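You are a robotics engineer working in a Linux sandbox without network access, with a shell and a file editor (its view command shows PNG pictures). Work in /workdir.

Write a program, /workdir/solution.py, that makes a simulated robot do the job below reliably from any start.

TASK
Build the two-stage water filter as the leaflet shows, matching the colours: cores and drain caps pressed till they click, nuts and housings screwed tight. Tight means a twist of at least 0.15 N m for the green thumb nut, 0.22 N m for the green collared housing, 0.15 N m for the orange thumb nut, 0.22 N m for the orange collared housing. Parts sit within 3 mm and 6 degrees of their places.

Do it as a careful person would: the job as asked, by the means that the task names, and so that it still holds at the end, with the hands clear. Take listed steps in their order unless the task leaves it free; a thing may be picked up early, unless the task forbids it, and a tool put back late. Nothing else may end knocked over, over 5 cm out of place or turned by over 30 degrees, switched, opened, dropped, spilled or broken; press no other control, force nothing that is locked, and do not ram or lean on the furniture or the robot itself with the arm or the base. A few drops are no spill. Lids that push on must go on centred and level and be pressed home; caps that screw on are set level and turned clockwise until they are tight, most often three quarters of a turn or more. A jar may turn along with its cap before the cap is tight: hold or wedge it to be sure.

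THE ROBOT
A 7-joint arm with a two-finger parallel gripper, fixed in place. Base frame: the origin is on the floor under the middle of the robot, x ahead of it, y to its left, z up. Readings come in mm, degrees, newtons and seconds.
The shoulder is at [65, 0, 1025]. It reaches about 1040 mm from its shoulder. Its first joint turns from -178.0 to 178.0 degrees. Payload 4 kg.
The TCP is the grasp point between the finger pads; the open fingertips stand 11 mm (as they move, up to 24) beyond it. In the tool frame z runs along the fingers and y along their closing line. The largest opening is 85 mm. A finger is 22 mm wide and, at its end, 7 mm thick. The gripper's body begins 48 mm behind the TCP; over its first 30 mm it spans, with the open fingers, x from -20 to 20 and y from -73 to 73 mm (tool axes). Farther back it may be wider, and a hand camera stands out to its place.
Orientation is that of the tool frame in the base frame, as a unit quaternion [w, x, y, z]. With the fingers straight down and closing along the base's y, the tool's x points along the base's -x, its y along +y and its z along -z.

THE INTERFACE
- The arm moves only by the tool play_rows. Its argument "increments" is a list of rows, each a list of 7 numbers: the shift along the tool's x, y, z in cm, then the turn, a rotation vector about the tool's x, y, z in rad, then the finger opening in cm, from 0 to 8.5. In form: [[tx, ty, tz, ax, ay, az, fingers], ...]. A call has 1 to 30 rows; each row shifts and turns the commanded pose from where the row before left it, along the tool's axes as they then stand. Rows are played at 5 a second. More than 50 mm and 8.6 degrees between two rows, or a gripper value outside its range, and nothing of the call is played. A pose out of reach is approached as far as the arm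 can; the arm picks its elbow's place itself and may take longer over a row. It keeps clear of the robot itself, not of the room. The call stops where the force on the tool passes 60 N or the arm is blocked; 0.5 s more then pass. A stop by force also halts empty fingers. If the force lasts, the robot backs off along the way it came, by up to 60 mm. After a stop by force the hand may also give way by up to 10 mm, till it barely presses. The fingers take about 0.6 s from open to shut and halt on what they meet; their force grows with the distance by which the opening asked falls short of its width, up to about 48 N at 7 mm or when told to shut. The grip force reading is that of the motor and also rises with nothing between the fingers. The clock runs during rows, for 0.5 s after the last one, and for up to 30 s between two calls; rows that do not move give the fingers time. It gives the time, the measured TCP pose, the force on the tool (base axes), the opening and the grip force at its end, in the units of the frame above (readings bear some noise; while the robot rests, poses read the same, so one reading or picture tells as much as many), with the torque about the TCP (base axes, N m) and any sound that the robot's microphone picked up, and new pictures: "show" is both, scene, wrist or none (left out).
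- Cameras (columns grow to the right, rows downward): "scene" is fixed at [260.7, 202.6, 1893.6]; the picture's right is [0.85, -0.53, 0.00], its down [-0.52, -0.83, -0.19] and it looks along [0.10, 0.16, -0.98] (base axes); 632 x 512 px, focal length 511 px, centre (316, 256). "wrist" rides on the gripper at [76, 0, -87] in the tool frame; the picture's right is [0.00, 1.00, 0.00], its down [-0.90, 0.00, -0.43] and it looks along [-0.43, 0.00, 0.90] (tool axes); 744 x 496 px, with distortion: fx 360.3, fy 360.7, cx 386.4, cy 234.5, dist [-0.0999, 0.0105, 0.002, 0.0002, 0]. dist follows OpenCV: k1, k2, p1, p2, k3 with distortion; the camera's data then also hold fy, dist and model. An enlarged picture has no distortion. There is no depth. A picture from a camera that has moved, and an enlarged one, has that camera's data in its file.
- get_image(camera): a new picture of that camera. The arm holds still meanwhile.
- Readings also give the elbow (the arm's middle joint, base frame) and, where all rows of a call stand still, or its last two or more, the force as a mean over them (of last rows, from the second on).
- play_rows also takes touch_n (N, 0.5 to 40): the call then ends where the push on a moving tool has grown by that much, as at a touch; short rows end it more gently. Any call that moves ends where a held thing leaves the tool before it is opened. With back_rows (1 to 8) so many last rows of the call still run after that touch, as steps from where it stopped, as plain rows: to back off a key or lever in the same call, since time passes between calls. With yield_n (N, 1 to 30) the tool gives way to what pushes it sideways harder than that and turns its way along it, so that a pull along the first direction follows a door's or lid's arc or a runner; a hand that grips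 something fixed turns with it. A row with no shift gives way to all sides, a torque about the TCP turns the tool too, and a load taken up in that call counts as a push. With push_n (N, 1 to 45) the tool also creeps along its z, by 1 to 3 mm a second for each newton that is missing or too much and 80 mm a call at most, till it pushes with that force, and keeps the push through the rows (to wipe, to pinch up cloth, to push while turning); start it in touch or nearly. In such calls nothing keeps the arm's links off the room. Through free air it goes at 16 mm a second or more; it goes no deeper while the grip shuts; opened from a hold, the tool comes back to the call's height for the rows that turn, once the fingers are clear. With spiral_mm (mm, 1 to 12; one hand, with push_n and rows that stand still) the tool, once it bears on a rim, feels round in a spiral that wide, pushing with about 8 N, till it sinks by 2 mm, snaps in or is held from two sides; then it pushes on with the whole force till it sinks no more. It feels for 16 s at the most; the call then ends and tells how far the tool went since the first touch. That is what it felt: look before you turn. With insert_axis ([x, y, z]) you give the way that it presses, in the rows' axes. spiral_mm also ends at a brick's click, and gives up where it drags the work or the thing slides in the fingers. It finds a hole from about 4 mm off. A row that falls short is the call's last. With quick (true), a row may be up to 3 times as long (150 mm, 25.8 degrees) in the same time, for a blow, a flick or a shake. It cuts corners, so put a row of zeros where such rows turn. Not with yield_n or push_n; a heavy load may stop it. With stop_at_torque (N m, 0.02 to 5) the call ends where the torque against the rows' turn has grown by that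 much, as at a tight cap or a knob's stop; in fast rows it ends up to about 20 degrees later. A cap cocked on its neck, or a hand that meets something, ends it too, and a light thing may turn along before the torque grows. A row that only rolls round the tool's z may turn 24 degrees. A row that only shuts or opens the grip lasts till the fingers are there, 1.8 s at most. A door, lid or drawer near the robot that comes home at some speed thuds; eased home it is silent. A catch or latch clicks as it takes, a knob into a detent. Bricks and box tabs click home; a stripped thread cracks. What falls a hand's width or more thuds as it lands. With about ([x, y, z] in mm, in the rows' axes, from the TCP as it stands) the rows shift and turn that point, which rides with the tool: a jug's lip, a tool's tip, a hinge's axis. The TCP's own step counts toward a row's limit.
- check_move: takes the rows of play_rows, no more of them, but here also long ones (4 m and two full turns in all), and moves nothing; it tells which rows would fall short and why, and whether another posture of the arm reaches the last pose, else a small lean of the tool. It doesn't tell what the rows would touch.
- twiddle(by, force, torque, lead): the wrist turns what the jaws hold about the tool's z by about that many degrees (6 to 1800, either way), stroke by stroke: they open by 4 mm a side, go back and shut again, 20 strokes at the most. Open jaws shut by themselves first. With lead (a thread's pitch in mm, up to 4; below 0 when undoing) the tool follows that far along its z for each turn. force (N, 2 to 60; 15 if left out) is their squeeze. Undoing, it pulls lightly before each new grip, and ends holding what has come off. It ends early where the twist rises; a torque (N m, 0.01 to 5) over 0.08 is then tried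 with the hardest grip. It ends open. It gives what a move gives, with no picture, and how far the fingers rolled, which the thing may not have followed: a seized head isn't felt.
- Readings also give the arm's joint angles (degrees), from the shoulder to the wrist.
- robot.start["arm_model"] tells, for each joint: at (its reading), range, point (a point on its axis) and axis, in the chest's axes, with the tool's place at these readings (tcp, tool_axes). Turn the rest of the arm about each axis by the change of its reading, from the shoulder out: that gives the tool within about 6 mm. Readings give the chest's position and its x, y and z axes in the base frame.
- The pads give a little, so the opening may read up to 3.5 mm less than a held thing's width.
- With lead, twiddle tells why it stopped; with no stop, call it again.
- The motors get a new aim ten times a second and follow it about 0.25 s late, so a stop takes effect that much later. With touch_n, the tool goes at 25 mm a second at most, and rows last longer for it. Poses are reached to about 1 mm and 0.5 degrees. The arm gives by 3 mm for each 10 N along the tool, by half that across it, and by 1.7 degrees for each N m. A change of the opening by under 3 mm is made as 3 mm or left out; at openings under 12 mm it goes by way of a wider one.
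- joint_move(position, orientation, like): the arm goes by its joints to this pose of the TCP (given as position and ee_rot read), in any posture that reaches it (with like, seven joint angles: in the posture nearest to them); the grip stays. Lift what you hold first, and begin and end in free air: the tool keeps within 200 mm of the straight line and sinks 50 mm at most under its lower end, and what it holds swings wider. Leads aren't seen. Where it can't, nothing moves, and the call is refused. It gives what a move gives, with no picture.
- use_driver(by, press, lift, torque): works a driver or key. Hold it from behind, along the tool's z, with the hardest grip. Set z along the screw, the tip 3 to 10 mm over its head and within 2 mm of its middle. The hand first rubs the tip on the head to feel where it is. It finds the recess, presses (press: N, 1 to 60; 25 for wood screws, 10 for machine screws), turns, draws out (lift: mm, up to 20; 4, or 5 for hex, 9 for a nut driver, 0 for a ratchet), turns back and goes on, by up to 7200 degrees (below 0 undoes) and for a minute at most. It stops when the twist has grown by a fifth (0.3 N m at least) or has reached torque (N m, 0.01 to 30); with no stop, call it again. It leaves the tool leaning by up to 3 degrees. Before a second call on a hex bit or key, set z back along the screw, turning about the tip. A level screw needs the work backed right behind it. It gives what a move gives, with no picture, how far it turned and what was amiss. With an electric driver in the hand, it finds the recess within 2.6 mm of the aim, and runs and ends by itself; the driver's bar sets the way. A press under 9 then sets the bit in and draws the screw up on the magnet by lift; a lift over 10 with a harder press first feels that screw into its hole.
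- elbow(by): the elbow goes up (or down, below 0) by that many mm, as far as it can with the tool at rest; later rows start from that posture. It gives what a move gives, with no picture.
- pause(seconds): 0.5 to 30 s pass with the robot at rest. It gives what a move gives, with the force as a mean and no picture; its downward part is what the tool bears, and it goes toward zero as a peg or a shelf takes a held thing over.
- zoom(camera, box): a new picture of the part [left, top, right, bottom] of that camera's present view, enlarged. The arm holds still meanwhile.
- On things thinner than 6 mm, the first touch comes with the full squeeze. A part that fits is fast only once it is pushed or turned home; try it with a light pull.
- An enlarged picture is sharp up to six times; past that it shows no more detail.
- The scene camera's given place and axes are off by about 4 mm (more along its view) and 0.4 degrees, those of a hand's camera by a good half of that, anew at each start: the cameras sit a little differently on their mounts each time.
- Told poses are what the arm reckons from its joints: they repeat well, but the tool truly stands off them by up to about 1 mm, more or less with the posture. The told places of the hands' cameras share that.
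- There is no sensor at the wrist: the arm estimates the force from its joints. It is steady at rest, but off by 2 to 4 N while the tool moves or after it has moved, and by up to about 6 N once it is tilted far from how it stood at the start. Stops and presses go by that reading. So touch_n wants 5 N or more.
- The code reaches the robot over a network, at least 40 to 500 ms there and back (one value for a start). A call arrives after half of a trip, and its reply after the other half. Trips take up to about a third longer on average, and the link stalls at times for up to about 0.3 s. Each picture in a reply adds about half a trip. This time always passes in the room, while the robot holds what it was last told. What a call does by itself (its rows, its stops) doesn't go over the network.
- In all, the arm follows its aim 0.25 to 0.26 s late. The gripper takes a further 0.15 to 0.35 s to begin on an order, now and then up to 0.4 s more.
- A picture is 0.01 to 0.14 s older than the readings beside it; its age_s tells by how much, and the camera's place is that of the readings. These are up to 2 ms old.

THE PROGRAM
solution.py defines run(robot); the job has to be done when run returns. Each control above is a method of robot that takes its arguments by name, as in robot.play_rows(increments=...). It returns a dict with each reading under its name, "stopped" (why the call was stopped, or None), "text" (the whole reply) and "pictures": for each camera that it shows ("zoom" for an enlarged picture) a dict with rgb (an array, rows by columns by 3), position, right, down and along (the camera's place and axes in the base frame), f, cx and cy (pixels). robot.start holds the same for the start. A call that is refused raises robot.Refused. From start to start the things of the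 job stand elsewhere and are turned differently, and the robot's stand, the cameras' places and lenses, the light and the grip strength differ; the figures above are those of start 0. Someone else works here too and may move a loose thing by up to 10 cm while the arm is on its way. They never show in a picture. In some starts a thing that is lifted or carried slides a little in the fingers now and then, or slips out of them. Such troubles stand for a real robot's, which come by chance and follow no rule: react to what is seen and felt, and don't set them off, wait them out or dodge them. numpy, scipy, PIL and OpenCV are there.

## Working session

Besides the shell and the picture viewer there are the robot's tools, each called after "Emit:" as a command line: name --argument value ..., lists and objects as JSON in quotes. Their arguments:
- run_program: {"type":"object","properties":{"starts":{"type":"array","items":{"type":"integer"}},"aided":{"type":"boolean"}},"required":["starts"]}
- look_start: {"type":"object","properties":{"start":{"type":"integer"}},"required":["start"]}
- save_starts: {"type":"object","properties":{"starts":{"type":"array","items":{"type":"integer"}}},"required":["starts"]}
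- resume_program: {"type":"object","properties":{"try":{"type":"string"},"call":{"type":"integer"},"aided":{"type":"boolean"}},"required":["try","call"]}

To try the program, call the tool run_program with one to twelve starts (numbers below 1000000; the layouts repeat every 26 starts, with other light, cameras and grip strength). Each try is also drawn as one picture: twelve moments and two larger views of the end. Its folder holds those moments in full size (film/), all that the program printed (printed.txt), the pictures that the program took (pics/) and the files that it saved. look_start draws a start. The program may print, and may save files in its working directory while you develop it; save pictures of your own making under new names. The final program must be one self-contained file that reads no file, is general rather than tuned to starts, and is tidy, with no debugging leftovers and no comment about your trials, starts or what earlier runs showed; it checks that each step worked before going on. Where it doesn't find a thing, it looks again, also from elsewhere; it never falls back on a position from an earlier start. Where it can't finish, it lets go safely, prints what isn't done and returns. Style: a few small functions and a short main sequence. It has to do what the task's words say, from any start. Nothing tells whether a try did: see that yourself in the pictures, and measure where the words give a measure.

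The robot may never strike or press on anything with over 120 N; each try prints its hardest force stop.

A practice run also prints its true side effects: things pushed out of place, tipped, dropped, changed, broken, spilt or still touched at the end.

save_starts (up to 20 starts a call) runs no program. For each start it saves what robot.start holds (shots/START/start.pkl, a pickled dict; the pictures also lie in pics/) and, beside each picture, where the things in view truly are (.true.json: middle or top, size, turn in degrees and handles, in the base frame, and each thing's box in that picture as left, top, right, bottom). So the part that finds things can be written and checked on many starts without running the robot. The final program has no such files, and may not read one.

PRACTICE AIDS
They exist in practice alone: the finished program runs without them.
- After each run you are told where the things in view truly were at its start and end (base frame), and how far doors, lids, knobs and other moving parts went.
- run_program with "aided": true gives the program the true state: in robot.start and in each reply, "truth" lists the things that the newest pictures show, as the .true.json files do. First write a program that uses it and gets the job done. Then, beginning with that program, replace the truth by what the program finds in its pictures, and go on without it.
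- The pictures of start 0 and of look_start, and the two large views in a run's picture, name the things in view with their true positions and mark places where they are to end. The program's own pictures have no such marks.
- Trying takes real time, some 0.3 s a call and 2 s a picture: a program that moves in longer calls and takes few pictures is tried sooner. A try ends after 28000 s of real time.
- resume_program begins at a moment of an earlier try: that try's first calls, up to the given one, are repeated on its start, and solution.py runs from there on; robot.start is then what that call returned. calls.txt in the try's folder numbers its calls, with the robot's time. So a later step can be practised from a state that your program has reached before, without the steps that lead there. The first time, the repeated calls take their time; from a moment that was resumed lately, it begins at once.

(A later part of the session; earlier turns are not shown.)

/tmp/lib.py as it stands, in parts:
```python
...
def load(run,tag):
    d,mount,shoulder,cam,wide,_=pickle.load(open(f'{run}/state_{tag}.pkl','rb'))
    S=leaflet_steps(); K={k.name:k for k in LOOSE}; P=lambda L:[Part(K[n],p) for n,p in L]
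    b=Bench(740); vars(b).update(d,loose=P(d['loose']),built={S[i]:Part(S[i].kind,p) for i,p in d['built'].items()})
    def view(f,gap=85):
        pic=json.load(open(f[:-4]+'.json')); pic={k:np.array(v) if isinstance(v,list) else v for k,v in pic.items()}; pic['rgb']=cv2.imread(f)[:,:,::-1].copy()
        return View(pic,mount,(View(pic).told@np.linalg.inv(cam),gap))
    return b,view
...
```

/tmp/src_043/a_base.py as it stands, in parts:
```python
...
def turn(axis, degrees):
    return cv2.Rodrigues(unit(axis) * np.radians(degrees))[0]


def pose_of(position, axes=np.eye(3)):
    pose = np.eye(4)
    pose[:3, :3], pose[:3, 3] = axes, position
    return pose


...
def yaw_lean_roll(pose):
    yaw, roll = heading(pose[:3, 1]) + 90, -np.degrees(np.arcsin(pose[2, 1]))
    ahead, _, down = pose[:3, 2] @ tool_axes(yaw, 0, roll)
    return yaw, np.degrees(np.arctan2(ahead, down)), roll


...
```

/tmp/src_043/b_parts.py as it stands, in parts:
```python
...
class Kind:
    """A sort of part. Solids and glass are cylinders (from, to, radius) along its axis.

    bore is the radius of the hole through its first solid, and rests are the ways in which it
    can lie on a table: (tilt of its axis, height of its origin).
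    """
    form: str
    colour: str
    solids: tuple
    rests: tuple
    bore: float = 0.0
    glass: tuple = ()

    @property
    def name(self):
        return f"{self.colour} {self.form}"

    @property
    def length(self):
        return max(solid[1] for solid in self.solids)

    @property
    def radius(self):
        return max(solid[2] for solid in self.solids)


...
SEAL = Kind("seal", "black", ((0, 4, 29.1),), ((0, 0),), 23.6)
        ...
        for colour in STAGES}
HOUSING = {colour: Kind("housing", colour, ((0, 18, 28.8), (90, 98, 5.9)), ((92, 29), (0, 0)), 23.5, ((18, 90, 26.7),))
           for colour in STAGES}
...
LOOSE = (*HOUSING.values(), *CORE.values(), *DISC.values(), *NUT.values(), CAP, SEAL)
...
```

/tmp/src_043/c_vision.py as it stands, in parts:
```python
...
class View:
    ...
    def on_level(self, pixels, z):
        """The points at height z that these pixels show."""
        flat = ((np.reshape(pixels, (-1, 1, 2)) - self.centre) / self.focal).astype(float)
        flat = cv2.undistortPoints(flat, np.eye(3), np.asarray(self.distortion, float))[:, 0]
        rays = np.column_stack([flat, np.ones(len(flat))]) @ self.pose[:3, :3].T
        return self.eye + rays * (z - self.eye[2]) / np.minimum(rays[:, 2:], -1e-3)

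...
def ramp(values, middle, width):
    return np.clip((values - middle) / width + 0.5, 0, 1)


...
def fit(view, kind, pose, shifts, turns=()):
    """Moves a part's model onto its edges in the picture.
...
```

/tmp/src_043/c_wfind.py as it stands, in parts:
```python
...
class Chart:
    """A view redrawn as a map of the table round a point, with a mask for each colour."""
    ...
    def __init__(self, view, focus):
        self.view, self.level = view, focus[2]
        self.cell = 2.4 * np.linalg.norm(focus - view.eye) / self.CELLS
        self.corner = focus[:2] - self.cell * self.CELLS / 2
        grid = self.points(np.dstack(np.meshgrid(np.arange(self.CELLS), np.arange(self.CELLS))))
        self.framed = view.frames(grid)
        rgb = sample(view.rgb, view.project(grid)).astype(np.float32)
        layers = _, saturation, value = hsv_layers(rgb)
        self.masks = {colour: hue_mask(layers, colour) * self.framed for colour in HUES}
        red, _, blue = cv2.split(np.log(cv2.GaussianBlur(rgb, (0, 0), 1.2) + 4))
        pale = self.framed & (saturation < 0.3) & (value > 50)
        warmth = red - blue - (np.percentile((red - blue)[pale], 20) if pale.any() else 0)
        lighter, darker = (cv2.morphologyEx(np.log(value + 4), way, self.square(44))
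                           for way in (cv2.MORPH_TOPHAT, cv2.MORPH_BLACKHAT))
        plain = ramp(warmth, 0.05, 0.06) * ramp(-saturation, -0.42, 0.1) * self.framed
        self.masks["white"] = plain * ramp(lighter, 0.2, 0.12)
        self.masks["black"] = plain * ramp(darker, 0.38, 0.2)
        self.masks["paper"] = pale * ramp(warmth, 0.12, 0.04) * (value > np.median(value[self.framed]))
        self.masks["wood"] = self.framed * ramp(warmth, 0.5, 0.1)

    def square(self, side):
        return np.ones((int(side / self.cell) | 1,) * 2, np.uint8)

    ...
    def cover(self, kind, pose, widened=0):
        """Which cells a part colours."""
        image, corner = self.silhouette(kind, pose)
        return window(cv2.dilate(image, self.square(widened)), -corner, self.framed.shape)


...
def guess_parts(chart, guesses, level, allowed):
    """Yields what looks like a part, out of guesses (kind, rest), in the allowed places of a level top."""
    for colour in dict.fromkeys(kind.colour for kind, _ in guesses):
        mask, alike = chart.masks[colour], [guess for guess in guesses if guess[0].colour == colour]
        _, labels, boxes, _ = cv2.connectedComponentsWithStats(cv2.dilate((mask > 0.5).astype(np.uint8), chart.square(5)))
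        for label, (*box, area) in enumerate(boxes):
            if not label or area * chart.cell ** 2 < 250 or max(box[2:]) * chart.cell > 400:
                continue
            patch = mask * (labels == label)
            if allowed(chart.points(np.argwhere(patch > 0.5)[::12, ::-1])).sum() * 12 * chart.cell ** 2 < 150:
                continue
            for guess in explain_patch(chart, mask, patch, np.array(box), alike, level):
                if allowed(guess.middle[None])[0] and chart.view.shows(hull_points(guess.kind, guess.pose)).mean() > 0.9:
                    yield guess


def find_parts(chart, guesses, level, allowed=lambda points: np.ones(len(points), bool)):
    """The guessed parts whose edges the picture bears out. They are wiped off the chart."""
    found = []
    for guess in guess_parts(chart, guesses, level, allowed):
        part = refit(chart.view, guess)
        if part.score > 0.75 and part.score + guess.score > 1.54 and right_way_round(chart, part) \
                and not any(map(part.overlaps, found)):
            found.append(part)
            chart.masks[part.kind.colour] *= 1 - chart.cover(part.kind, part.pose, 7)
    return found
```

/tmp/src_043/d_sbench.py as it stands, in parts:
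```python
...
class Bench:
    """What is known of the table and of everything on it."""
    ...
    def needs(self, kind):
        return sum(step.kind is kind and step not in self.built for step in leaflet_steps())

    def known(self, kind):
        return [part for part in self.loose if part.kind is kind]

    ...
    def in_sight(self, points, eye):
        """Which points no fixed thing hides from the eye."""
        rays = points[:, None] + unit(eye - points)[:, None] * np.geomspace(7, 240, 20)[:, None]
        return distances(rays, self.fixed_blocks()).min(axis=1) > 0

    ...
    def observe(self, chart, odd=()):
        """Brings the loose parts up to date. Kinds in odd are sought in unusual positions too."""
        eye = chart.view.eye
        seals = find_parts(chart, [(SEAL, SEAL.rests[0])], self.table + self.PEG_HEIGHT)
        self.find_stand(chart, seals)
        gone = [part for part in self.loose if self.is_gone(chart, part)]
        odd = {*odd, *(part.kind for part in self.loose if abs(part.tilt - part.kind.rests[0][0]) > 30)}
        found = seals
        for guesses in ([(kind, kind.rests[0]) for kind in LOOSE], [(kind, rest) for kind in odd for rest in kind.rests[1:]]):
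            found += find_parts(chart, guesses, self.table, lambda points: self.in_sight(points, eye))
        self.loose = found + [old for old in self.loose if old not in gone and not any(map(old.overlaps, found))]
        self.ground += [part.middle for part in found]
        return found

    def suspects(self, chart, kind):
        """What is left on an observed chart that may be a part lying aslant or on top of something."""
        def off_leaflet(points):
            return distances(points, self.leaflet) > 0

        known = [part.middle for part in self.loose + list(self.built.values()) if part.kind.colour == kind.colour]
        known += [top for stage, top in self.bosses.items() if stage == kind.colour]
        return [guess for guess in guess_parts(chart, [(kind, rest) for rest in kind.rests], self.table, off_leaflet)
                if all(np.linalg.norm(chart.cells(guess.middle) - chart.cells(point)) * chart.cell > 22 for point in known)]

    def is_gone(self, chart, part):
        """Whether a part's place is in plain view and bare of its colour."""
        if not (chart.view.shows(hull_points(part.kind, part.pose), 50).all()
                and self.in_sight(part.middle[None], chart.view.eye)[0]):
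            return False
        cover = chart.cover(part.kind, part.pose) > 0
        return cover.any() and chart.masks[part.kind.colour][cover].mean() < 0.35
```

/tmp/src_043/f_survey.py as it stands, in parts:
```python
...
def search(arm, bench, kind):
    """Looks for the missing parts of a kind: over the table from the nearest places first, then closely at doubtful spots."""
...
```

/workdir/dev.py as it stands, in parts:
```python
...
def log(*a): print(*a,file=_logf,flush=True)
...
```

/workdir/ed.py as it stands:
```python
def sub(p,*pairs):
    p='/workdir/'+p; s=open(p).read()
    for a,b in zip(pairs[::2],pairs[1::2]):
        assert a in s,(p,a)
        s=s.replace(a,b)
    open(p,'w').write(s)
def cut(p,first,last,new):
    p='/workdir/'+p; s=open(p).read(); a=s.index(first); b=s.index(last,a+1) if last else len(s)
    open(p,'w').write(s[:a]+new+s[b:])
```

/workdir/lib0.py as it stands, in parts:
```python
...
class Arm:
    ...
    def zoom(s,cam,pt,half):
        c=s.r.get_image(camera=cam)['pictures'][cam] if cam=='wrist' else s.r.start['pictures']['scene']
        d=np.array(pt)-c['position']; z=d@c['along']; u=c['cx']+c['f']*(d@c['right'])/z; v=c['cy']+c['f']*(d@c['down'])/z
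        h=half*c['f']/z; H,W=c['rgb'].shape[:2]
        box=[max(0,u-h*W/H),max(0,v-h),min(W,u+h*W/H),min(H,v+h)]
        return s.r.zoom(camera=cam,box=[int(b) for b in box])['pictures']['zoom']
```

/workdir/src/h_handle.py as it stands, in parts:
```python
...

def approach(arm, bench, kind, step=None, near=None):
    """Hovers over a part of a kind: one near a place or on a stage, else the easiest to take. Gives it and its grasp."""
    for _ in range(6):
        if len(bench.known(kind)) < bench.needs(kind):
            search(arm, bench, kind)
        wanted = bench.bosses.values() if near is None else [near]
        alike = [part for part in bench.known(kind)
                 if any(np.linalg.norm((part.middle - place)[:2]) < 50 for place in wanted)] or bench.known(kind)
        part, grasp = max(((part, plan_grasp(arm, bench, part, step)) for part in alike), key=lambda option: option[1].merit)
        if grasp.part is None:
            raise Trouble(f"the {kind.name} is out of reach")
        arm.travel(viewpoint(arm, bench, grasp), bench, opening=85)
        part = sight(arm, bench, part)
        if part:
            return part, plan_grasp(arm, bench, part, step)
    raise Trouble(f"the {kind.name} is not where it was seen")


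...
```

```bash
cd /workdir && python3 - <<'E'
import glob,re,collections,numpy as np
D=collections.defaultdict(list); S=[]
for r in sorted(glob.glob('runs/043_*')+glob.glob('runs/036_*')+glob.glob('runs/031_*')):
    L=open(r+'/log.txt').read().split('\n')
    for i,l in enumerate(L):
        if l.startswith(' > in_hand'):
            m=[re.match(r'\s+fit (\d+) (\w+) (\w+) .*share ([\d.]+)',L[i+k]) for k in (1,2,3)]
            if all(m): D[m[0][3] if m[0][3]!='disc' else m[0][2]].append(max(float(x[4]) for x in m))
        if 'spiral_mm' in l:
            p=lambda l:np.array(re.search(r' t [\d.]+ \[([^\]]*)\]',l)[1].split(','),float)
            j=i-1
            while 'touch_n' not in L[j]: j-=1
            k=i
            while not L[k].startswith('## step'): k-=1
            S.append((r[5:],L[k][8:28],np.round(p(l)-p(L[j]),1)))
for k,v in D.items(): print(k,len(v),sorted(v)[:8])
for s in S: print(*s)
E
```

```text
core 56 [0.84, 0.91, 0.94, 0.96, 0.96, 0.97, 0.97, 0.97]
white 80 [0.84, 0.86, 0.86, 0.87, 0.87, 0.87, 0.87, 0.87]
yellow 54 [0.96, 0.98, 0.98, 0.98, 0.98, 0.98, 0.99, 0.99]
black 54 [0.92, 0.92, 0.92, 0.92, 0.92, 0.93, 0.94, 0.94]
blue 81 [0.84, 0.85, 0.86, 0.86, 0.87, 0.87, 0.87, 0.88]
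nut 54 [0.96, 0.96, 0.96, 0.96, 0.97, 0.97, 0.98, 0.98]
housing 55 [0.48, 0.89, 0.89, 0.89, 0.89, 0.9, 0.9, 0.9]
cap 54 [0.97, 0.98, 0.98, 1.0, 1.0, 1.0, 1.0, 1.0]
031_start10 4 the white disc of  [ -0.1   0.9 -46.6]
031_start10 5 the yellow disc of [ -1.   -0.6 -46.8]
031_start10 13 the yellow disc o [-1.9  1.  -4.5]
031_start10 14 the green nut of  [-1.2 -0.1 -5.1]
031_start10 15 the orange nut of [-1.3 -0.3 -4.7]
031_start11 5 the yellow disc of [ -0.3  -0.3 -46. ]
031_start11 7 the blue disc of t [  0.    0.3 -38.3]
031_start11 8 the white disc of  [ 0.1 -1.7 -8.4]
031_start11 8 the white disc of  [  0.9  -0.4 -27.6]
031_start11 9 the blue disc of t [ -0.3  -0.8 -11.1]
031_start11 9 the blue disc of t [ -0.5  -1.1 -26.9]
031_start11 13 the yellow disc o [ 0.2 -2.9 -4.3]
031_start11 14 the green nut of  [-1.6 -1.5 -5.3]
031_start11 15 the orange nut of [-1.5 -1.4 -5.5]
031_start12 4 the white disc of  [ -1.4  -0.9 -46.2]
031_start12 5 the yellow disc of [ -0.6  -1.3 -46.6]
031_start12 6 the black disc of  [  0.1  -0.9 -37.5]
031_start12 9 the blue disc of t [ -0.3  -0.5 -26.9]
031_start12 12 the white disc of [ 1.3 -3.6 -8.6]
031_start12 13 the yellow disc o [-1.4 -0.6 -4.4]
031_start12 14 the green nut of  [-0.6 -1.9 -5.6]
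031_start12 15 the orange nut of [-1.  -0.6 -5.4]
031_start12 16 the green housing [  2.3  -2.5 -52.1]
031_start12 16 the green housing [  4.4  -5.9 -58.5]
031_start12 19 the red cap of th [-0.5 -0.4 -6. ]
031_start2 5 the yellow disc of [ -1.1  -0.9 -46.6]
031_start2 6 the black disc of  [ -1.4  -1.2 -36.8]
031_start2 8 the white disc of  [ -0.7  -1.3 -26.5]
031_start2 15 the orange nut of [-0.9 -0.9 -4.9]
031_start2 16 the green housing [-0.3  0.2 -7. ]
031_start2 18 the red cap of th [-0.8 -0.1 -6.2]
031_start3 5 the yellow disc of [ -0.3  -0.9 -46.5]
031_start3 8 the white disc of  [ -0.5  -1.1 -27.6]
031_start3 9 the blue disc of t [ -1.   -1.8 -26.3]
031_start3 10 the black disc of [ -0.1  -0.2 -16. ]
031_start3 11 the blue disc of  [  0.5  -1.4 -15.4]
031_start3 15 the orange nut of [-1.4 -1.7 -5.7]
031_start5 5 the yellow disc of [ -1.2  -1.  -47.2]
031_start5 6 the black disc of  [ -0.2  -0.6 -36. ]
031_start5 7 the blue disc of t [ -0.7  -0.3 -37.4]
031_start5 8 the white disc of  [  1.9   1.1 -19.5]
031_start5 9 the blue disc of t [  0.   -0.6 -27.3]
031_start5 10 the black disc of [  0.1  -0.6 -16.6]
031_start5 11 the blue disc of  [ -0.4  -0.7 -15.8]
031_start5 13 the yellow disc o [ 0.1  0.2 -4.8]
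031_start5 14 the green nut of  [-0.3 -0.5 -4.1]
031_start5 15 the orange nut of [-0.7 -0.4 -5.1]
031_start5 16 the green housing [ 0.3 -3.6 -6.6]
031_start5 17 the orange housin [-0.6 -2.1 -4.1]
031_start6 4 the white disc of  [-1.2 -0.6 -7.9]
031_start6 4 the white disc of  [ -1.2  -1.1 -45.2]
031_start6 5 the yellow disc of [ -0.8  -0.5 -46.7]
031_start6 6 the black disc of  [ -2.   -1.2 -39.6]
031_start6 7 the blue disc of t [  0.   -0.9 -39.4]
031_start6 8 the white disc of  [ -0.1  -1.  -27.6]
031_start6 13 the yellow disc o [-1.2 -1.2 -5.6]
031_start6 14 the green nut of  [-0.5 -1.1 -4.6]
031_start6 15 the orange nut of [-0.9 -0.7 -4.6]
031_start6 17 the orange housin [ -1.4   1.9 -53.2]
031_start6 17 the orange housin [ -5.    4.5 -59.7]
031_start8 4 the white disc of  [ -1.6  -1.1 -46.3]
031_start8 5 the yellow disc of [ -0.6  -0.1 -46.5]
031_start8 6 the black disc of  [ -1.6  -1.  -39. ]
031_start8 10 the black disc of [ -0.5  -0.3 -16.1]
031_start8 13 the yellow disc o [ 0.   0.2 -4. ]
031_start8 14 the green nut of  [-0.7 -1.1 -4.2]
031_start8 15 the orange nut of [-0.3 -0.7 -4.4]
031_start8 16 the green housing [-2.  -0.3 -5.8]
036_start2 5 the yellow disc of [ -1.7  -0.3 -45.7]
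036_start2 6 the black disc of  [ -0.5  -0.7 -36.9]
036_start2 7 the blue disc of t [ -0.7   0.2 -38. ]
036_start2 8 the white disc of  [ -0.5  -0.2 -11. ]
036_start2 9 the blue disc of t [ -0.6  -0.3 -27.2]
036_start2 13 the yellow disc o [-0.7 -1.7 -4.7]
036_start2 18 the red cap of th [-1.  -0.7 -4.8]
036_start27 4 the white disc of  [-0.8 -0.6 -6.9]
036_start27 5 the yellow disc of [ -2.1   0.1 -46. ]
036_start27 9 the blue disc of t [ -1.3  -1.1 -26.8]
036_start27 10 the black disc of [-0.6 -0.2 -8.6]
036_start27 13 the yellow disc o [-1.4 -2.6 -2.4]
036_start27 14 the green nut of  [-1.3 -1.3 -5.2]
036_start27 15 the orange nut of [-0.7 -0.7 -5.3]
036_start27 17 the orange housin [-4.8  2.8 -6.1]
036_start27 18 the red cap of th [-0.9 -0.4 -5.4]
036_start29 5 the yellow disc of [ -2.1   0.3 -46.8]
036_start29 7 the blue disc of t [ -0.4  -0.1 -38. ]
036_start29 9 the blue disc of t [  0.   -0.5 -26.4]
036_start29 10 the black disc of [ -0.2   0.  -16.1]
036_start29 11 the blue disc of  [ -0.9  -0.4 -15.9]
036_start29 12 the white disc of [-0.7  0.5 -5.8]
036_start29 13 the yellow disc o [-1.2 -2.1 -5.4]
036_start29 14 the green nut of  [-0.3 -1.1 -4.5]
036_start29 15 the orange nut of [-0.8 -0.8 -4.6]
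036_start29 18 the red cap of th [-0.1  0.3 -5.7]
036_start29 19 the red cap of th [-0.3 -1.  -6.2]
036_start30 5 the yellow disc of [ -0.5   0.  -46. ]
036_start30 13 the yellow disc o [-1.3 -2.  -4.3]
036_start30 14 the green nut of  [-0.5 -1.5 -5.3]
036_start30 15 the orange nut of [-0.9 -1.5 -4.9]
036_start30 19 the red cap of th [-0.3 -0.2 -6. ]
036_start31 5 the yellow disc of [ -0.5  -0.7 -45.9]
036_start31 6 the black disc of  [  0.5  -0.5 -40.2]
036_start31 7 the blue disc of t [ -1.4  -0.5 -38.1]
036_start31 8 the white disc of  [ -0.4  -1.5 -26.6]
036_start31 13 the yellow disc o [-2.1 -1.1 -5.5]
036_start31 14 the green nut of  [-0.3 -1.2 -4. ]
036_start31 16 the green housing [ 0.8  0.1 -8. ]
036_start32 4 the white disc of  [  0.3  -0.3 -46.4]
036_start32 5 the yellow disc of [ -0.5  -1.2 -46.4]
036_start32 9 the blue disc of t [  0.3  -0.4 -26.9]
036_start32 15 the orange nut of [-0.3 -0.3 -4.3]
036_start32 17 the orange housin [ -1.7   4.1 -53.4]
036_start32 17 the orange housin [ -5.9   6.2 -59.2]
036_start34 5 the yellow disc of [ -0.1  -0.5 -45.9]
036_start34 6 the black disc of  [ -0.4  -1.  -37. ]
036_start34 8 the white disc of  [ -0.9   1.6 -27.2]
036_start34 10 the black disc of [ -0.8  -0.7 -16.7]
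036_start34 11 the blue disc of  [ -0.5  -1.7 -16. ]
036_start34 13 the yellow disc o [-0.2 -2.8 -4.9]
036_start34 15 the orange nut of [-1.1 -0.6 -5. ]
036_start34 19 the red cap of th [-1.4 -0.7 -5.5]
036_start7 6 the black disc of  [  0.   -0.3 -36.4]
036_start7 7 the blue disc of t [ -0.2  -1.9 -37.4]
036_start7 11 the blue disc of  [ -0.1  -0.4 -15.6]
036_start7 13 the yellow disc o [-1.4 -1.  -5.5]
036_start7 14 the green nut of  [-0.3 -0.8 -4.9]
036_start7 15 the orange nut of [ 0.1 -0.5 -4.8]
036_start7 17 the orange housin [-0.1 -0.7 -5.9]
036_start7 18 the red cap of th [-0.5 -0.2 -5.6]
036_start7 19 the red cap of th [-0.5 -0.3 -5.5]
036_start9 4 the white disc of  [  0.2  -0.6 -47.3]
036_start9 8 the white disc of  [ 0.  -0.2 -8. ]
036_start9 13 the yellow disc o [-1.9 -2.5 -4.7]
036_start9 14 the green nut of  [-0.5 -2.2 -5. ]
036_start9 15 the orange nut of [-0.9 -0.6 -4.3]
036_start9 16 the green housing [  2.4  -3.1 -52.7]
036_start9 16 the green housing [  7.1  -5.6 -58.1]
036_start9 18 the red cap of th [ 0.  -0.3 -5.4]
036_start9 19 the red cap of th [-0.7 -0.1 -5.9]
043_start53 2 the green core of  [-0.7 -0.7 -7. ]
043_start53 4 the white disc of  [ -0.7   0.1 -46.7]
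043_start53 5 the yellow disc of [ -1.1  -2.  -46.9]
043_start53 6 the black disc of  [  0.1  -0.9 -36.7]
043_start53 11 the blue disc of  [ -1.6  -1.5 -15.7]
043_start53 15 the orange nut of [-0.9 -0.9 -4.2]
043_start54 3 the orange core of [-1.5  0.2 -7.7]
043_start54 6 the black disc of  [-1.2 -0.7 -8.2]
043_start54 8 the white disc of  [  2.  -1. -27.]
043_start54 10 the black disc of [ -1.2   0.4 -17. ]
043_start54 11 the blue disc of  [ -1.6   0.1 -16.1]
043_start54 14 the green nut of  [-0.7 -0.2 -4.6]
043_start54 15 the orange nut of [-0.7  0.1 -5.5]
043_start54 16 the green housing [-2.   0.1 -5.7]
043_start54 18 the red cap of th [-1.4 -0.9 -5.3]
043_start54 19 the red cap of th [-0.3 -0.2 -5.3]
043_start56 2 the green core of  [ 8.4 -1.5 -4.2]
043_start56 2 the green core of  [15.1  3.4 -5. ]
043_start56 2 the green core of  [20.9 -4.5 -8.5]
043_start56 5 the yellow disc of [  0.1  -0.6 -46. ]
043_start56 6 the black disc of  [ -0.4  -0.5 -37.6]
043_start56 12 the white disc of [-1.6  2.7 -6.8]
043_start56 14 the green nut of  [ 0.1 -0.8 -4.7]
043_start56 15 the orange nut of [-0.2  0.  -4.4]
043_start56 17 the orange housin [-3.2 -2.5 -4.2]
043_start58 5 the yellow disc of [  0.   -0.4 -46.2]
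043_start58 7 the blue disc of t [ -0.1  -1.7 -38.6]
043_start58 8 the white disc of  [ -1.5   3.3 -27.6]
043_start58 11 the blue disc of  [ -0.6  -1.7 -15.3]
043_start58 13 the yellow disc o [-0.7 -1.  -6. ]
043_start58 14 the green nut of  [-1.4 -0.7 -5.3]
043_start58 15 the orange nut of [-0.1 -1.5 -4.8]
043_start58 17 the orange housin [ -3.5  -0.4 -54.3]
043_start58 17 the orange housin [ -5.6   1.1 -60.3]
043_start60 5 the yellow disc of [ -0.1  -1.2 -45.9]
043_start60 6 the black disc of  [  0.5  -3.6 -38.9]
043_start60 8 the white disc of  [  0.6  -2.  -25.8]
043_start60 10 the black disc of [ -1.   -0.6 -16.6]
043_start60 11 the blue disc of  [  0.2  -1.7 -15.5]
043_start60 12 the white disc of [ -0.4   0.4 -13.6]
043_start60 13 the yellow disc o [ 0.6 -2.6 -3.5]
043_start60 14 the green nut of  [ 0.1 -1.2 -4.9]
043_start60 16 the green housing [-0.8 -1.5 -5.1]
043_start60 19 the red cap of th [-0.8  0.5 -7.1]
043_start61 4 the white disc of  [  0.3  -1.5 -47.7]
043_start61 5 the yellow disc of [ -0.6  -1.2 -46.6]
043_start61 6 the black disc of  [  0.   -0.3 -40.4]
043_start61 7 the blue disc of t [ -0.8  -0.6 -36.8]
043_start61 8 the white disc of  [  0.1  -1.9 -27.1]
043_start61 9 the blue disc of t [ -0.4  -0.4 -25.7]
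043_start61 10 the black disc of [ -1.9  -0.9 -16.4]
043_start61 13 the yellow disc o [-0.4 -0.9 -5.2]
043_start61 14 the green nut of  [ 0.6 -0.9 -4.6]
043_start61 15 the orange nut of [-0.7 -0.5 -4.8]
043_start61 16 the green housing [ 3.2 -1.2 -6.1]
043_start62 4 the white disc of  [ -0.1   0.4 -47.3]
043_start62 5 the yellow disc of [ -0.3  -0.8 -46.6]
043_start62 6 the black disc of  [ -0.7  -1.5 -38. ]
043_start62 8 the white disc of  [  0.3   0.3 -26. ]
043_start62 9 the blue disc of t [ -1.5   0.2 -26.8]
043_start62 11 the blue disc of  [  0.3  -0.1 -15. ]
043_start62 12 the white disc of [-2.3 -0.4 -7.1]
043_start62 13 the yellow disc o [-1.9 -0.7 -5.7]
043_start62 14 the green nut of  [-0.6 -0.5 -4.6]
043_start62 15 the orange nut of [-1.2 -0.5 -4.4]
043_start63 13 the yellow disc o [-1.6 -2.4 -4.6]
043_start63 14 the green nut of  [-0.3 -0.3 -4.5]
043_start63 15 the orange nut of [-0.7 -0.3 -4.5]
043_start63 16 the green housing [-2.1  0.  -5.6]
043_start63 19 the red cap of th [-1.4  0.1 -5.8]
043_start64 4 the white disc of  [ -1.1   0.7 -47.7]
043_start64 5 the yellow disc of [ -2.3   0.8 -47.3]
043_start64 6 the black disc of  [ -1.4   0.7 -36.9]
043_start64 7 the blue disc of t [ -0.8  -0.1 -38. ]
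043_start64 9 the blue disc of t [ -1.   0. -27.]
043_start64 10 the black disc of [ -0.7  -0.2 -16.5]
043_start64 11 the blue disc of  [ -0.1  -0.2 -15.8]
043_start64 13 the yellow disc o [-0.8 -0.9 -4.8]
043_start64 14 the green nut of  [-0.2 -0.5 -5.2]
043_start64 15 the orange nut of [-0.7 -0.1 -5. ]
043_start64 16 the green housing [  5.3  -1.7 -52.7]
043_start64 16 the green housing [  6.   -6.5 -58.4]
043_start81 4 the white disc of  [ -1.   -1.  -46.5]
043_start81 5 the yellow disc of [ -0.9  -0.2 -45.7]
043_start81 8 the white disc of  [ -0.9  -1.6 -27.1]
043_start81 9 the blue disc of t [  0.    0.6 -27.1]
043_start81 13 the yellow disc o [ -1.7  -2.4 -17.9]
043_start81 14 the green nut of  [ 0.  -1.6 -5. ]
043_start81 18 the red cap of th [-0.4  0.  -5.2]
```

```bash
cd /workdir && cat > /tmp/t5.py <<'E'
import glob,re,sys,numpy as np
np.set_printoptions(suppress=True,precision=1,linewidth=200)
for r in sorted(sum([glob.glob(f'runs/{n}_*') for n in sys.argv[1:]],[])):
    L=open(r+'/log.txt').read().split('\n')
    for i,l in enumerate(L):
        if l.startswith(' > in_hand') and 'housing' in L[i+1]:
            m=[re.match(r'\s+fit (\d+) .*moved \[([^\]]*)\] ([\d.]+)deg share ([\d.]+)',L[i+k]) for k in (1,2,3)]
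            y=re.search(r'ylr \[([^\]]*)\]',L[i+4])
            if not y: continue
            yaw,lean,_=np.array(y[1].split(),float); a=np.array([np.cos(np.radians(yaw)),np.sin(np.radians(yaw)),0])
            sh=[float(x[4]) for x in m]; c=next(k for k in range(3) if sh[k]>max(sh)-.1)
            p=lambda l:np.array(re.search(r' t [\d.]+ \[([^\]]*)\]',l)[1].split(','),float)
            j=i+5; P=[]
            while not L[j].startswith(' >') and 'gap 6' not in L[j]:
                if 'touch_n' in L[j] or 'spiral_mm' in L[j]: P.append(p(L[j]))
                j+=1
            if not P: continue
            d=P[-1]-P[0]
            print(r[5:].replace('_start','/').ljust(7),m[0][1].rjust(3),'lean %3d'%lean,' '.join(('*' if k==c else ' ')+'%.2f %4.1f'%(sh[k],np.array(m[k][2].split(),float)@a) for k in range(3)),'| n',len(P),'d %4.1f z %5.1f'%(d@a,d[2]))
E
python3 /tmp/t5.py 031 036 043
```

```text
031/10  108 lean -50 *0.86 -0.4  0.92 -0.8  0.92 -1.2 | n 1 d  0.0 z   0.0
031/10  114 lean -61 *0.84 -0.1  0.89 -3.4  0.81  0.1 | n 1 d  0.0 z   0.0
031/11  104 lean  60 *1.00 -1.4  1.00 -1.5  1.00 -1.4 | n 1 d  0.0 z   0.0
031/11  110 lean -49 *0.90  1.4  0.89  1.8  0.89  2.9 | n 1 d  0.0 z   0.0
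031/12  104 lean -66  0.82  0.9 *0.97 -4.7  0.97 -6.7 | n 3 d -7.3 z -58.5
031/12  111 lean  63 *0.99  1.2  0.99  1.2  1.00  1.2 | n 1 d  0.0 z   0.0
031/2   137 lean  54 *1.00 -1.6  1.00 -1.5  1.00 -1.6 | n 2 d -0.3 z  -7.0
031/2   143 lean -48 *0.94  0.1  0.94  0.4  0.98  0.3 | n 1 d  0.0 z   0.0
031/3   106 lean -49 *0.89  0.2  0.93  1.3  0.97 -0.1 | n 1 d  0.0 z   0.0
031/3   112 lean -48 *0.94  1.0  0.93  1.6  0.91  1.8 | n 1 d  0.0 z   0.0
031/5   106 lean -61 *0.88 -2.5  0.88 -2.9  0.95 -8.7 | n 2 d -3.5 z  -6.6
031/5   112 lean  55 *1.00 -0.7  1.00 -0.7  1.00 -0.7 | n 2 d -2.1 z  -4.1
031/6   106 lean -68 *0.91 -0.6  0.89 -0.8  0.95 -1.0 | n 1 d  0.0 z   0.0
031/6   112 lean -73  0.66  2.3 *0.95 -5.7  0.96 -7.0 | n 3 d -6.7 z -59.7
031/8   110 lean  55 *1.00 -2.1  1.00 -1.9  1.00 -1.9 | n 2 d -2.0 z  -5.8
031/8   116 lean -50 *0.89 -1.1  0.94 -0.5  0.93 -0.8 | n 1 d  0.0 z   0.0
036/2   142 lean  55 *1.00 -1.0  1.00 -0.8  1.00 -0.8 | n 1 d  0.0 z   0.0
036/2   148 lean -49 *0.93 -0.3  0.98 -0.5  0.96 -0.7 | n 1 d  0.0 z   0.0
036/27  128 lean -56 *0.89 -1.3  0.89 -1.5  0.90 -0.7 | n 1 d  0.0 z   0.0
036/27  140 lean -66  0.74  1.6 *0.93 -4.9  0.98 -10.0 | n 2 d -5.2 z  -6.1
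036/29  137 lean -71  0.79  0.8 *0.88  0.5  0.97 -6.7 | n 1 d  0.0 z   0.0
036/29  145 lean -49 *0.93  0.7  0.88  1.3  0.87  1.5 | n 1 d  0.0 z   0.0
036/30  134 lean  56 *1.00 -2.3  1.00 -2.2  1.00 -2.2 | n 1 d  0.0 z   0.0
036/30  142 lean -62 *0.86 -1.5  0.83 -1.6  0.91 -4.8 | n 1 d  0.0 z   0.0
036/31  148 lean -61 *0.90 -2.6  0.89 -3.1  0.95 -10.0 | n 2 d -0.2 z  -8.0
036/31  154 lean  55 *0.99 -2.3  1.00 -1.9  1.00 -1.9 | n 1 d  0.0 z   0.0
036/32  132 lean -68  0.86  1.8 *0.87  1.9  0.96 -7.6 | n 1 d  0.0 z   0.0
036/32  142 lean -74  0.63  0.2  0.66  0.7 *0.89 -9.8 | n 3 d -8.5 z -59.2
036/34  137 lean  55 *1.00 -0.1  1.00 -0.1  1.00 -0.1 | n 1 d  0.0 z   0.0
036/34  147 lean -50 *0.90  1.4  0.89  1.0  0.89  1.0 | n 1 d  0.0 z   0.0
036/7   128 lean -49 *0.88 -0.4  0.94 -0.6  0.95  0.4 | n 1 d  0.0 z   0.0
036/7   138 lean  55 *1.00 -0.7  1.00 -0.7  1.00 -0.7 | n 2 d -0.7 z  -5.9
036/9   148 lean -66  0.87  2.3  0.88  2.7 *0.98 -8.5 | n 3 d -9.0 z -58.1
036/9   156 lean  56 *1.00 -2.3  1.00 -2.3  1.00  2.6 | n 1 d  0.0 z   0.0
043/53  128 lean -55 *0.89 -0.8  0.88 -0.6  0.87 -0.5 | n 1 d  0.0 z   0.0
043/53  140 lean  55 *1.00 -1.7  1.00 -1.7  1.00 -1.7 | n 1 d  0.0 z   0.0
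043/54  142 lean  55 *0.99 -2.2  1.00 -2.1  1.00 -2.0 | n 2 d -2.0 z  -5.7
043/54  151 lean -46 *0.94  2.5  0.94  2.9  0.98  2.6 | n 1 d  0.0 z   0.0
043/56  143 lean  55 *1.00 -2.5  1.00 -2.4  1.00 -2.4 | n 1 d  0.0 z   0.0
043/56  153 lean -62  0.81 -1.9  0.80 -2.3 *0.93 -7.0 | n 2 d -2.2 z  -4.2
043/58  128 lean  73 *1.00 -0.2  1.00 -0.2  1.00 -0.2 | n 1 d  0.0 z   0.0
043/58  138 lean -74  0.60 -1.3 *0.85 -7.5  0.89 -7.2 | n 3 d -5.0 z -60.3
043/60  156 lean  55 *1.00 -0.8  1.00 -0.6  1.00 -0.6 | n 2 d -1.3 z  -5.1
043/60  164 lean -50 *0.90  0.7  0.94  0.3  0.85  1.1 | n 1 d  0.0 z   0.0
043/61  140 lean -65  0.87  2.0 *0.89 -0.6  0.97 -7.7 | n 2 d -3.2 z  -6.1
043/61  148 lean  56 *1.00 -1.8  0.99 -1.8  0.99 -1.9 | n 1 d  0.0 z   0.0
043/62  148 lean -49 *0.91  0.3  0.92 -0.1  0.91 -0.2 | n 1 d  0.0 z   0.0
043/62  158 lean -61  0.82  0.4 *0.89 -2.2  0.95 -4.8 | n 1 d  0.0 z   0.0
043/63  128 lean  61 *1.00 -0.9  1.00 -0.9  1.00 -0.9 | n 2 d -2.0 z  -5.6
043/63  138 lean -49 *0.95  1.5  0.97  2.7  0.90  4.0 | n 1 d  0.0 z   0.0
043/64  136 lean -66  0.85  2.1  0.86  2.1 *0.96 -7.4 | n 3 d -8.8 z -58.4
043/64  147 lean  56 *1.00 -0.6  1.00 -0.5  1.00 -0.5 | n 1 d  0.0 z   0.0
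043/81  142 lean -49 *0.97  1.4  0.98  2.1  0.98  2.0 | n 1 d  0.0 z   0.0
043/81  152 lean -51 *0.93  0.2  0.94 -0.1  0.95 -0.2 | n 1 d  0.0 z   0.0
```

```bash
cd /workdir && python3 - <<'E'
import cv2,numpy as np
ims=[cv2.imread(f'runs/{r}/fit_{n:03d}.jpg') for r,n in (('043_start64',136),('043_start64',138),('043_start58',138),('043_start81',142))]
cv2.imwrite('/tmp/m.png',np.vstack([np.hstack([i[:330] for i in ims[:2]]),np.hstack([i[:330] for i in ims[2:]])]))
E
```

```text
(no output)
```

View /tmp/m.png

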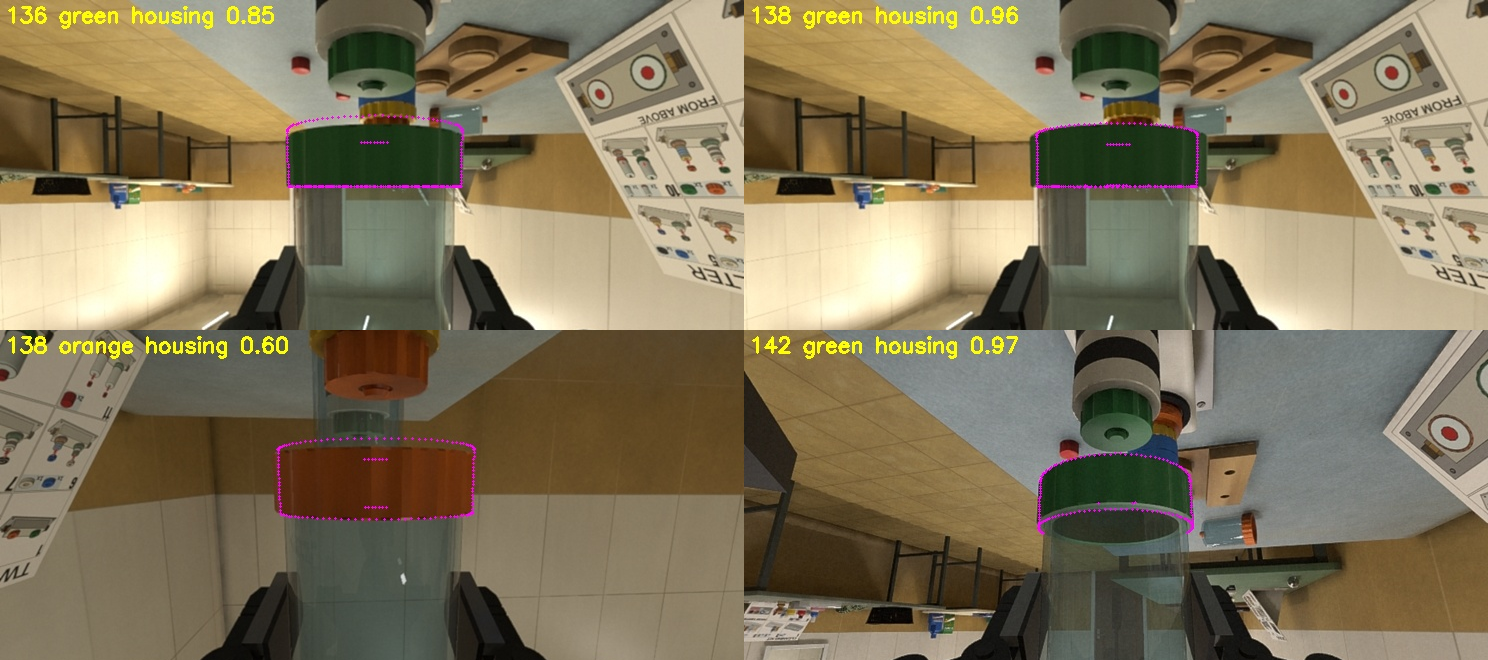

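```bash
cd /workdir && cat >> /tmp/lib.py <<'E'
import os
def zooms(run):
    """log line index -> zoom file, matching each logged fit/loc group to the zoom call just before it"""
    calls=[l.split() for l in open(run+'/calls.txt')]
    zc=[int(c[0]) for c in calls if c[-1]=='zoom']
    Fs=sorted(glob.glob(run+'/pics/*zoom.png'),key=lambda f:int(os.path.basename(f).split('_')[0]))
    assert len(zc)==len(Fs),(run,len(zc),len(Fs))
    return dict(zip(zc,Fs))
E
cat > /tmp/t6.py <<'E'
exec(open('/tmp/lib.py').read())
from multiprocessing import Pool
def cases(run):
    L=open(run+'/log.txt').read().split('\n'); out=[]; gap=85; call=0; ctx=''; Zs=zooms(run); K={k.name:k for k in LOOSE}
    for i,l in enumerate(L):
        m=re.match(r'\s+(\d+) (play|join|twid).* gap ([\d.]+)',l)
        if m: call=int(m[1]); gap=float(m[3])
        if l.startswith(' > '): ctx=l.split()[1]
        m=re.match(r'\s+fit (\d+) (\w+ housing) \[([^\]]*)\].*share ([\d.]+)',l)
        if m and ctx=='approach' and float(m[4])>.8 and call+2 in Zs: out.append((run,m[2],np.array(m[3].split(),float),Zs[call+2]))
    return out
G=[(lo,hi,r) for lo,hi in ((0,18),(0,17),(0,16),(0,15),(1,17),(2,18),(1,16)) for r in (28.8,)]+[(0,16,28.4),(0,16,29.2)]
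def job(c):
    run,name,p,f=c; b,view=load(run,'16'); v=view(f); K={k.name:k for k in LOOSE}
    part=[q for q in b.loose if q.kind.name==name]
    if not part or np.linalg.norm(part[0].pose[:3,3]-p)>8: return None
    pose=pose_of(p,part[0].pose[:3,:3]); out=[]
    for lo,hi,r in G:
        k=replace(K[name],solids=((lo,hi,r),(90,98,5.9)))
        q,s=fit(v,k,pose,[1.5*X,1.5*Y,.4*Z],[2*Z,np.cross(pose[:3,2],Z)]); out.append((s,(q-pose)[:3,3]@pose[:3,2],q[2,3]))
    return out
C=[c for r in sorted(glob.glob('runs/043_*')) if os.path.exists(r+'/state_16.pkl') for c in cases(r)]
O=np.array([o for o in Pool(2).map(job,C) if o]); print(len(C),O.shape)
np.set_printoptions(precision=3)
for g,o in zip(G,O.mean(0)): print(g,o)
E
python3 /tmp/t6.py
```

```text
22 (18, 9, 3)
(0, 18, 28.8) [  0.929  -0.067 768.543]
(0, 17, 28.8) [  0.942  -0.147 769.22 ]
(0, 16, 28.8) [  0.973  -0.056 768.968]
(0, 15, 28.8) [  0.922   0.447 769.996]
(1, 17, 28.8) [  0.973  -0.587 769.578]
(2, 18, 28.8) [  0.929  -1.513 769.974]
(1, 16, 28.8) [  0.971  -0.311 770.025]
(0, 16, 28.4) [  0.965  -0.136 769.687]
(0, 16, 29.2) [  0.973  -0.063 768.194]
```

```bash
cd /workdir && python3 - <<'E'
from ed import *
sub('src/b_parts.py','((0, 18, 28.8), (90, 98, 5.9)), ((92, 29), (0, 0)), 23.5, ((18, 90, 26.7),))','((0, 16, 28.8), (90, 98, 5.9)), ((92, 29), (0, 0)), 23.5, ((16, 90, 26.7),))')
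E
cat > /tmp/t7.py <<'E'
exec(open('/tmp/lib.py').read())
from multiprocessing import Pool
def cases(run):
    L=open(run+'/log.txt').read().split('\n'); out=[]; gap=85; call=0; Zs=zooms(run); K={k.name:k for k in LOOSE}
    for i,l in enumerate(L):
        m=re.match(r'\s+(\d+) (play|join|twid).* gap ([\d.]+)',l)
        if m: call=int(m[1]); gap=float(m[3])
        if l.startswith(' > in_hand'):
            m=re.match(r'\s+fit (\d+) (\w+ \w+) \[([^\]]*)\].*moved \[([^\]]*)\]',L[i+1])
            if m and K[m[2]].form=='housing':
                out.append((run,int(m[1]),m[2],np.array(m[3].split(),float)-np.array(m[4].split(),float),gap,Zs[call+1]))
    return out
def job(c):
    run,n,name,p,gap,f=c; kind={k.name:k for k in LOOSE}[name]
    b,view=load(run,'00'); v=view(f,gap); tool=v.hand[0]; x,y,z=tool[:3,:3].T; pose=pose_of(p)
    fits=[fit(v,kind,pose,[a*x,.5*y,b_*z],[s*y,.7*np.cross(y,pose[:3,2])]) for a,b_,s in ((1.5,.15,1),(2,1.5,3),(6,4.5,9))]
    yaw,lean,_=yaw_lean_roll(tool); a=turn(Z,yaw)[:,0]
    return (lean,f'{run[5:]:12} {n:3} lean {lean:3.0f} '+' '.join('%.2f %4.1f |'%(s,(q-pose)[:3,3]@a) for q,s in fits))
C=[c for r in sorted(glob.glob('runs/043_*')+glob.glob('runs/036_*')) for c in cases(r)]
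print('\n'.join(t for l,t in sorted(Pool(2).map(job,C)) if l<-54 or '0.' in t[-13:-8] and l>0))
E
python3 /tmp/t7.py
```

```text
036_start32  142 lean -74 0.95  0.4 | 0.95  0.8 | 0.94  0.7 |
043_start58  138 lean -74 0.90 -0.7 | 0.90 -0.8 | 0.90 -0.9 |
036_start29  137 lean -72 0.97  1.7 | 0.97  2.4 | 0.97  0.8 |
036_start32  132 lean -68 0.97  1.1 | 0.97  1.1 | 0.97  1.1 |
036_start27  140 lean -66 0.96  1.3 | 0.96  1.8 | 0.97  1.8 |
043_start64  136 lean -66 0.97  1.4 | 0.97  2.1 | 0.97  2.2 |
036_start9   148 lean -66 0.98  1.4 | 0.98  2.0 | 0.98  2.0 |
043_start61  140 lean -66 0.97  1.5 | 0.98  3.3 | 0.97  3.4 |
043_start56  153 lean -63 0.97 -1.1 | 0.97 -1.5 | 0.97 -1.6 |
036_start30  142 lean -62 0.96 -0.2 | 0.97 -0.4 | 0.97 -0.3 |
043_start62  158 lean -62 0.96  1.0 | 0.97  1.7 | 0.97  1.8 |
036_start31  148 lean -61 0.99  0.8 | 0.98  1.0 | 0.97  1.1 |
036_start27  128 lean -56 0.98 -0.3 | 0.97 -0.7 | 0.98 -0.7 |
043_start53  128 lean -55 1.00 -0.3 | 1.00 -0.6 | 0.99 -0.2 |
043_start56  136 lean  56 0.45  5.0 | 0.48 -0.2 | 0.00 10.8 |
```

```bash
cd /workdir && python3 - <<'E'
from ed import *
# A: thin-line mask for seals
sub('src/b_parts.py','''    @property
    def length(self):''','''    @property
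    def mask(self):
        return "thin black" if self.form == "seal" else self.colour

    @property
    def length(self):''')
sub('src/c_wfind.py','''        lighter, darker = (cv2.morphologyEx(np.log(value + 4), way, self.square(44))
                           for way in (cv2.MORPH_TOPHAT, cv2.MORPH_BLACKHAT))
''','''        lighter, darker, dark_lines = (cv2.morphologyEx(np.log(value + 4), way, self.square(side)) for way, side in (
            (cv2.MORPH_TOPHAT, 44), (cv2.MORPH_BLACKHAT, 44), (cv2.MORPH_BLACKHAT, 13)))
''','''        self.masks["paper"]''','''        self.masks["thin black"] = ramp(warmth, 0, 0.06) * (saturation < 0.65) * self.framed * ramp(dark_lines, 0.25, 0.2)
        self.masks["paper"]''',
'''    def square(self, side):''','''    def wipe(self, part):
        for name in {part.kind.mask, part.kind.colour}:
            self.masks[name] *= 1 - self.cover(part.kind, part.pose, 7)

    def square(self, side):''',
'''    for colour in dict.fromkeys(kind.colour for kind, _ in guesses):
        mask, alike = chart.masks[colour], [guess for guess in guesses if guess[0].colour == colour]
''','''    for name in dict.fromkeys(kind.mask for kind, _ in guesses):
        mask, alike = chart.masks[name], [guess for guess in guesses if guess[0].mask == name]
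''','''            chart.masks[part.kind.colour] *= 1 - chart.cover(part.kind, part.pose, 7)
''','''            chart.wipe(part)
''')
sub('src/d_sbench.py','chart.masks[part.kind.colour][cover]','chart.masks[part.kind.mask][cover]',
'''        eye = chart.view.eye
        seals = find_parts(chart, [(SEAL, SEAL.rests[0])], self.table + self.PEG_HEIGHT)
''','''        def in_sight(points):
            return self.in_sight(points, chart.view.eye)

        def off_stages(points):
            return np.min([np.linalg.norm((points - top)[:, :2], axis=1) for top in self.bosses.values()], axis=0) > 50

        seals = find_parts(chart, [(SEAL, SEAL.rests[0])], self.table + self.PEG_HEIGHT, off_stages)
''','lambda points: self.in_sight(points, eye))','in_sight)',
'''        return [guess for guess in guess_parts(chart, [(kind, rest) for rest in kind.rests], self.table, off_leaflet)
''','''        leaning = [(tilt, kind.radius * np.sin(np.radians(tilt))) for tilt in (20, 40, 60) if kind is SEAL]
        return [guess for guess in guess_parts(chart, [(kind, rest) for rest in (*kind.rests, *leaning)], self.table, off_leaflet)
''')
E
cat > /tmp/t8.py <<'E'
exec(open('/tmp/lib.py').read())
from multiprocessing import Pool
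def job(run):
    b,view=load(run,'00')
    calls=[l.split() for l in open(run+'/calls.txt')]
    n00=pickle.load(open(f'{run}/state_00.pkl','rb'))[-1]
    k=sum(c[-1]=='get_image' for c in calls[:n00])
    Fs=sorted(glob.glob(run+'/pics/*_wrist.png'))[1:k+1]
    nb=Bench(b.table); nb.bosses=b.bosses; nb.leaflet=b.leaflet; out=[]; t=time.process_time()
    for f in Fs[1:7]:
        v=view(f); c=Chart(v,v.on_level(v.centre,745)[0]); found=nb.observe(c)
        out.append(''.join('S' if p.pose[2,3]>750 else 's' for p in found if p.kind is SEAL) or '-')
    return f"{run[5:]:12} {' '.join(out):24} stand {bool(nb.stand)} seals {len(nb.known(SEAL))} missing {[k.name for k in LOOSE if len(nb.known(k))!=nb.needs(k)]} {(time.process_time()-t)/len(out):.1f}s"
R=sorted(glob.glob('runs/043_*')+glob.glob('runs/042_*')+glob.glob('runs/036_*'))
R=list({r.split('_')[1]:r for r in R}.values())
print('\n'.join(Pool(2).map(job,R)))
E
python3 /tmp/t8.py
```

```text
036_start2   SS SS -                  stand True seals 2 missing [] 4.9s
042_start26  SS SS S                  stand True seals 2 missing [] 5.0s
036_start27  S SS -                   stand True seals 2 missing [] 4.4s
036_start29  SS SS -                  stand True seals 2 missing [] 4.5s
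036_start30  - SS - - - SS            stand True seals 2 missing [] 4.8s
036_start31  S SS - - - S             stand True seals 2 missing ['green housing'] 3.8s
036_start32  SS SS -                  stand True seals 2 missing [] 4.9s
036_start34  SS SS -                  stand True seals 2 missing [] 5.3s
036_start7   S SS -                   stand True seals 2 missing ['orange housing'] 4.7s
036_start9   S SS -                   stand True seals 2 missing [] 4.7s
042_start28  SS SS -                  stand True seals 2 missing [] 4.3s
042_start33  S SS - - SS SS           stand True seals 2 missing ['orange housing'] 3.9s
042_start35  S SS -                   stand True seals 2 missing [] 4.4s
042_start36  - SS - - - SS            stand True seals 2 missing ['green housing', 'orange housing'] 4.0s
042_start37  - SS -                   stand True seals 2 missing [] 4.3s
042_start38  SS SS S - - SS           stand True seals 2 missing ['orange housing'] 4.0s
042_start52  SS SS S                  stand True seals 2 missing [] 4.2s
043_start53  S SS - - S SS            stand True seals 2 missing ['green housing'] 4.1s
042_start55  SS SS S                  stand True seals 2 missing [] 4.4s
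043_start56  - SS - - - SS            stand True seals 2 missing [] 4.4s
042_start57  - SS - - - S             stand True seals 2 missing ['green housing'] 3.9s
043_start54  SS SS -                  stand True seals 2 missing [] 4.7s
043_start58  S SS -                   stand True seals 2 missing [] 4.3s
043_start59  S SS - - S SS            stand True seals 2 missing ['orange housing'] 4.1s
043_start60  SS SS S                  stand True seals 2 missing [] 5.2s
043_start61  S SS -                   stand True seals 2 missing [] 4.2s
043_start62  - SS - - - S             stand True seals 2 missing ['green housing', 'orange housing'] 3.8s
043_start63  - SS -                   stand True seals 2 missing [] 4.4s
043_start64  SS SS S - - SS           stand True seals 2 missing ['orange housing'] 4.4s
043_start78  SS SS S                  stand True seals 2 missing [] 4.9s
043_start81  SS SS S - - SS           stand True seals 2 missing [] 4.8s
```

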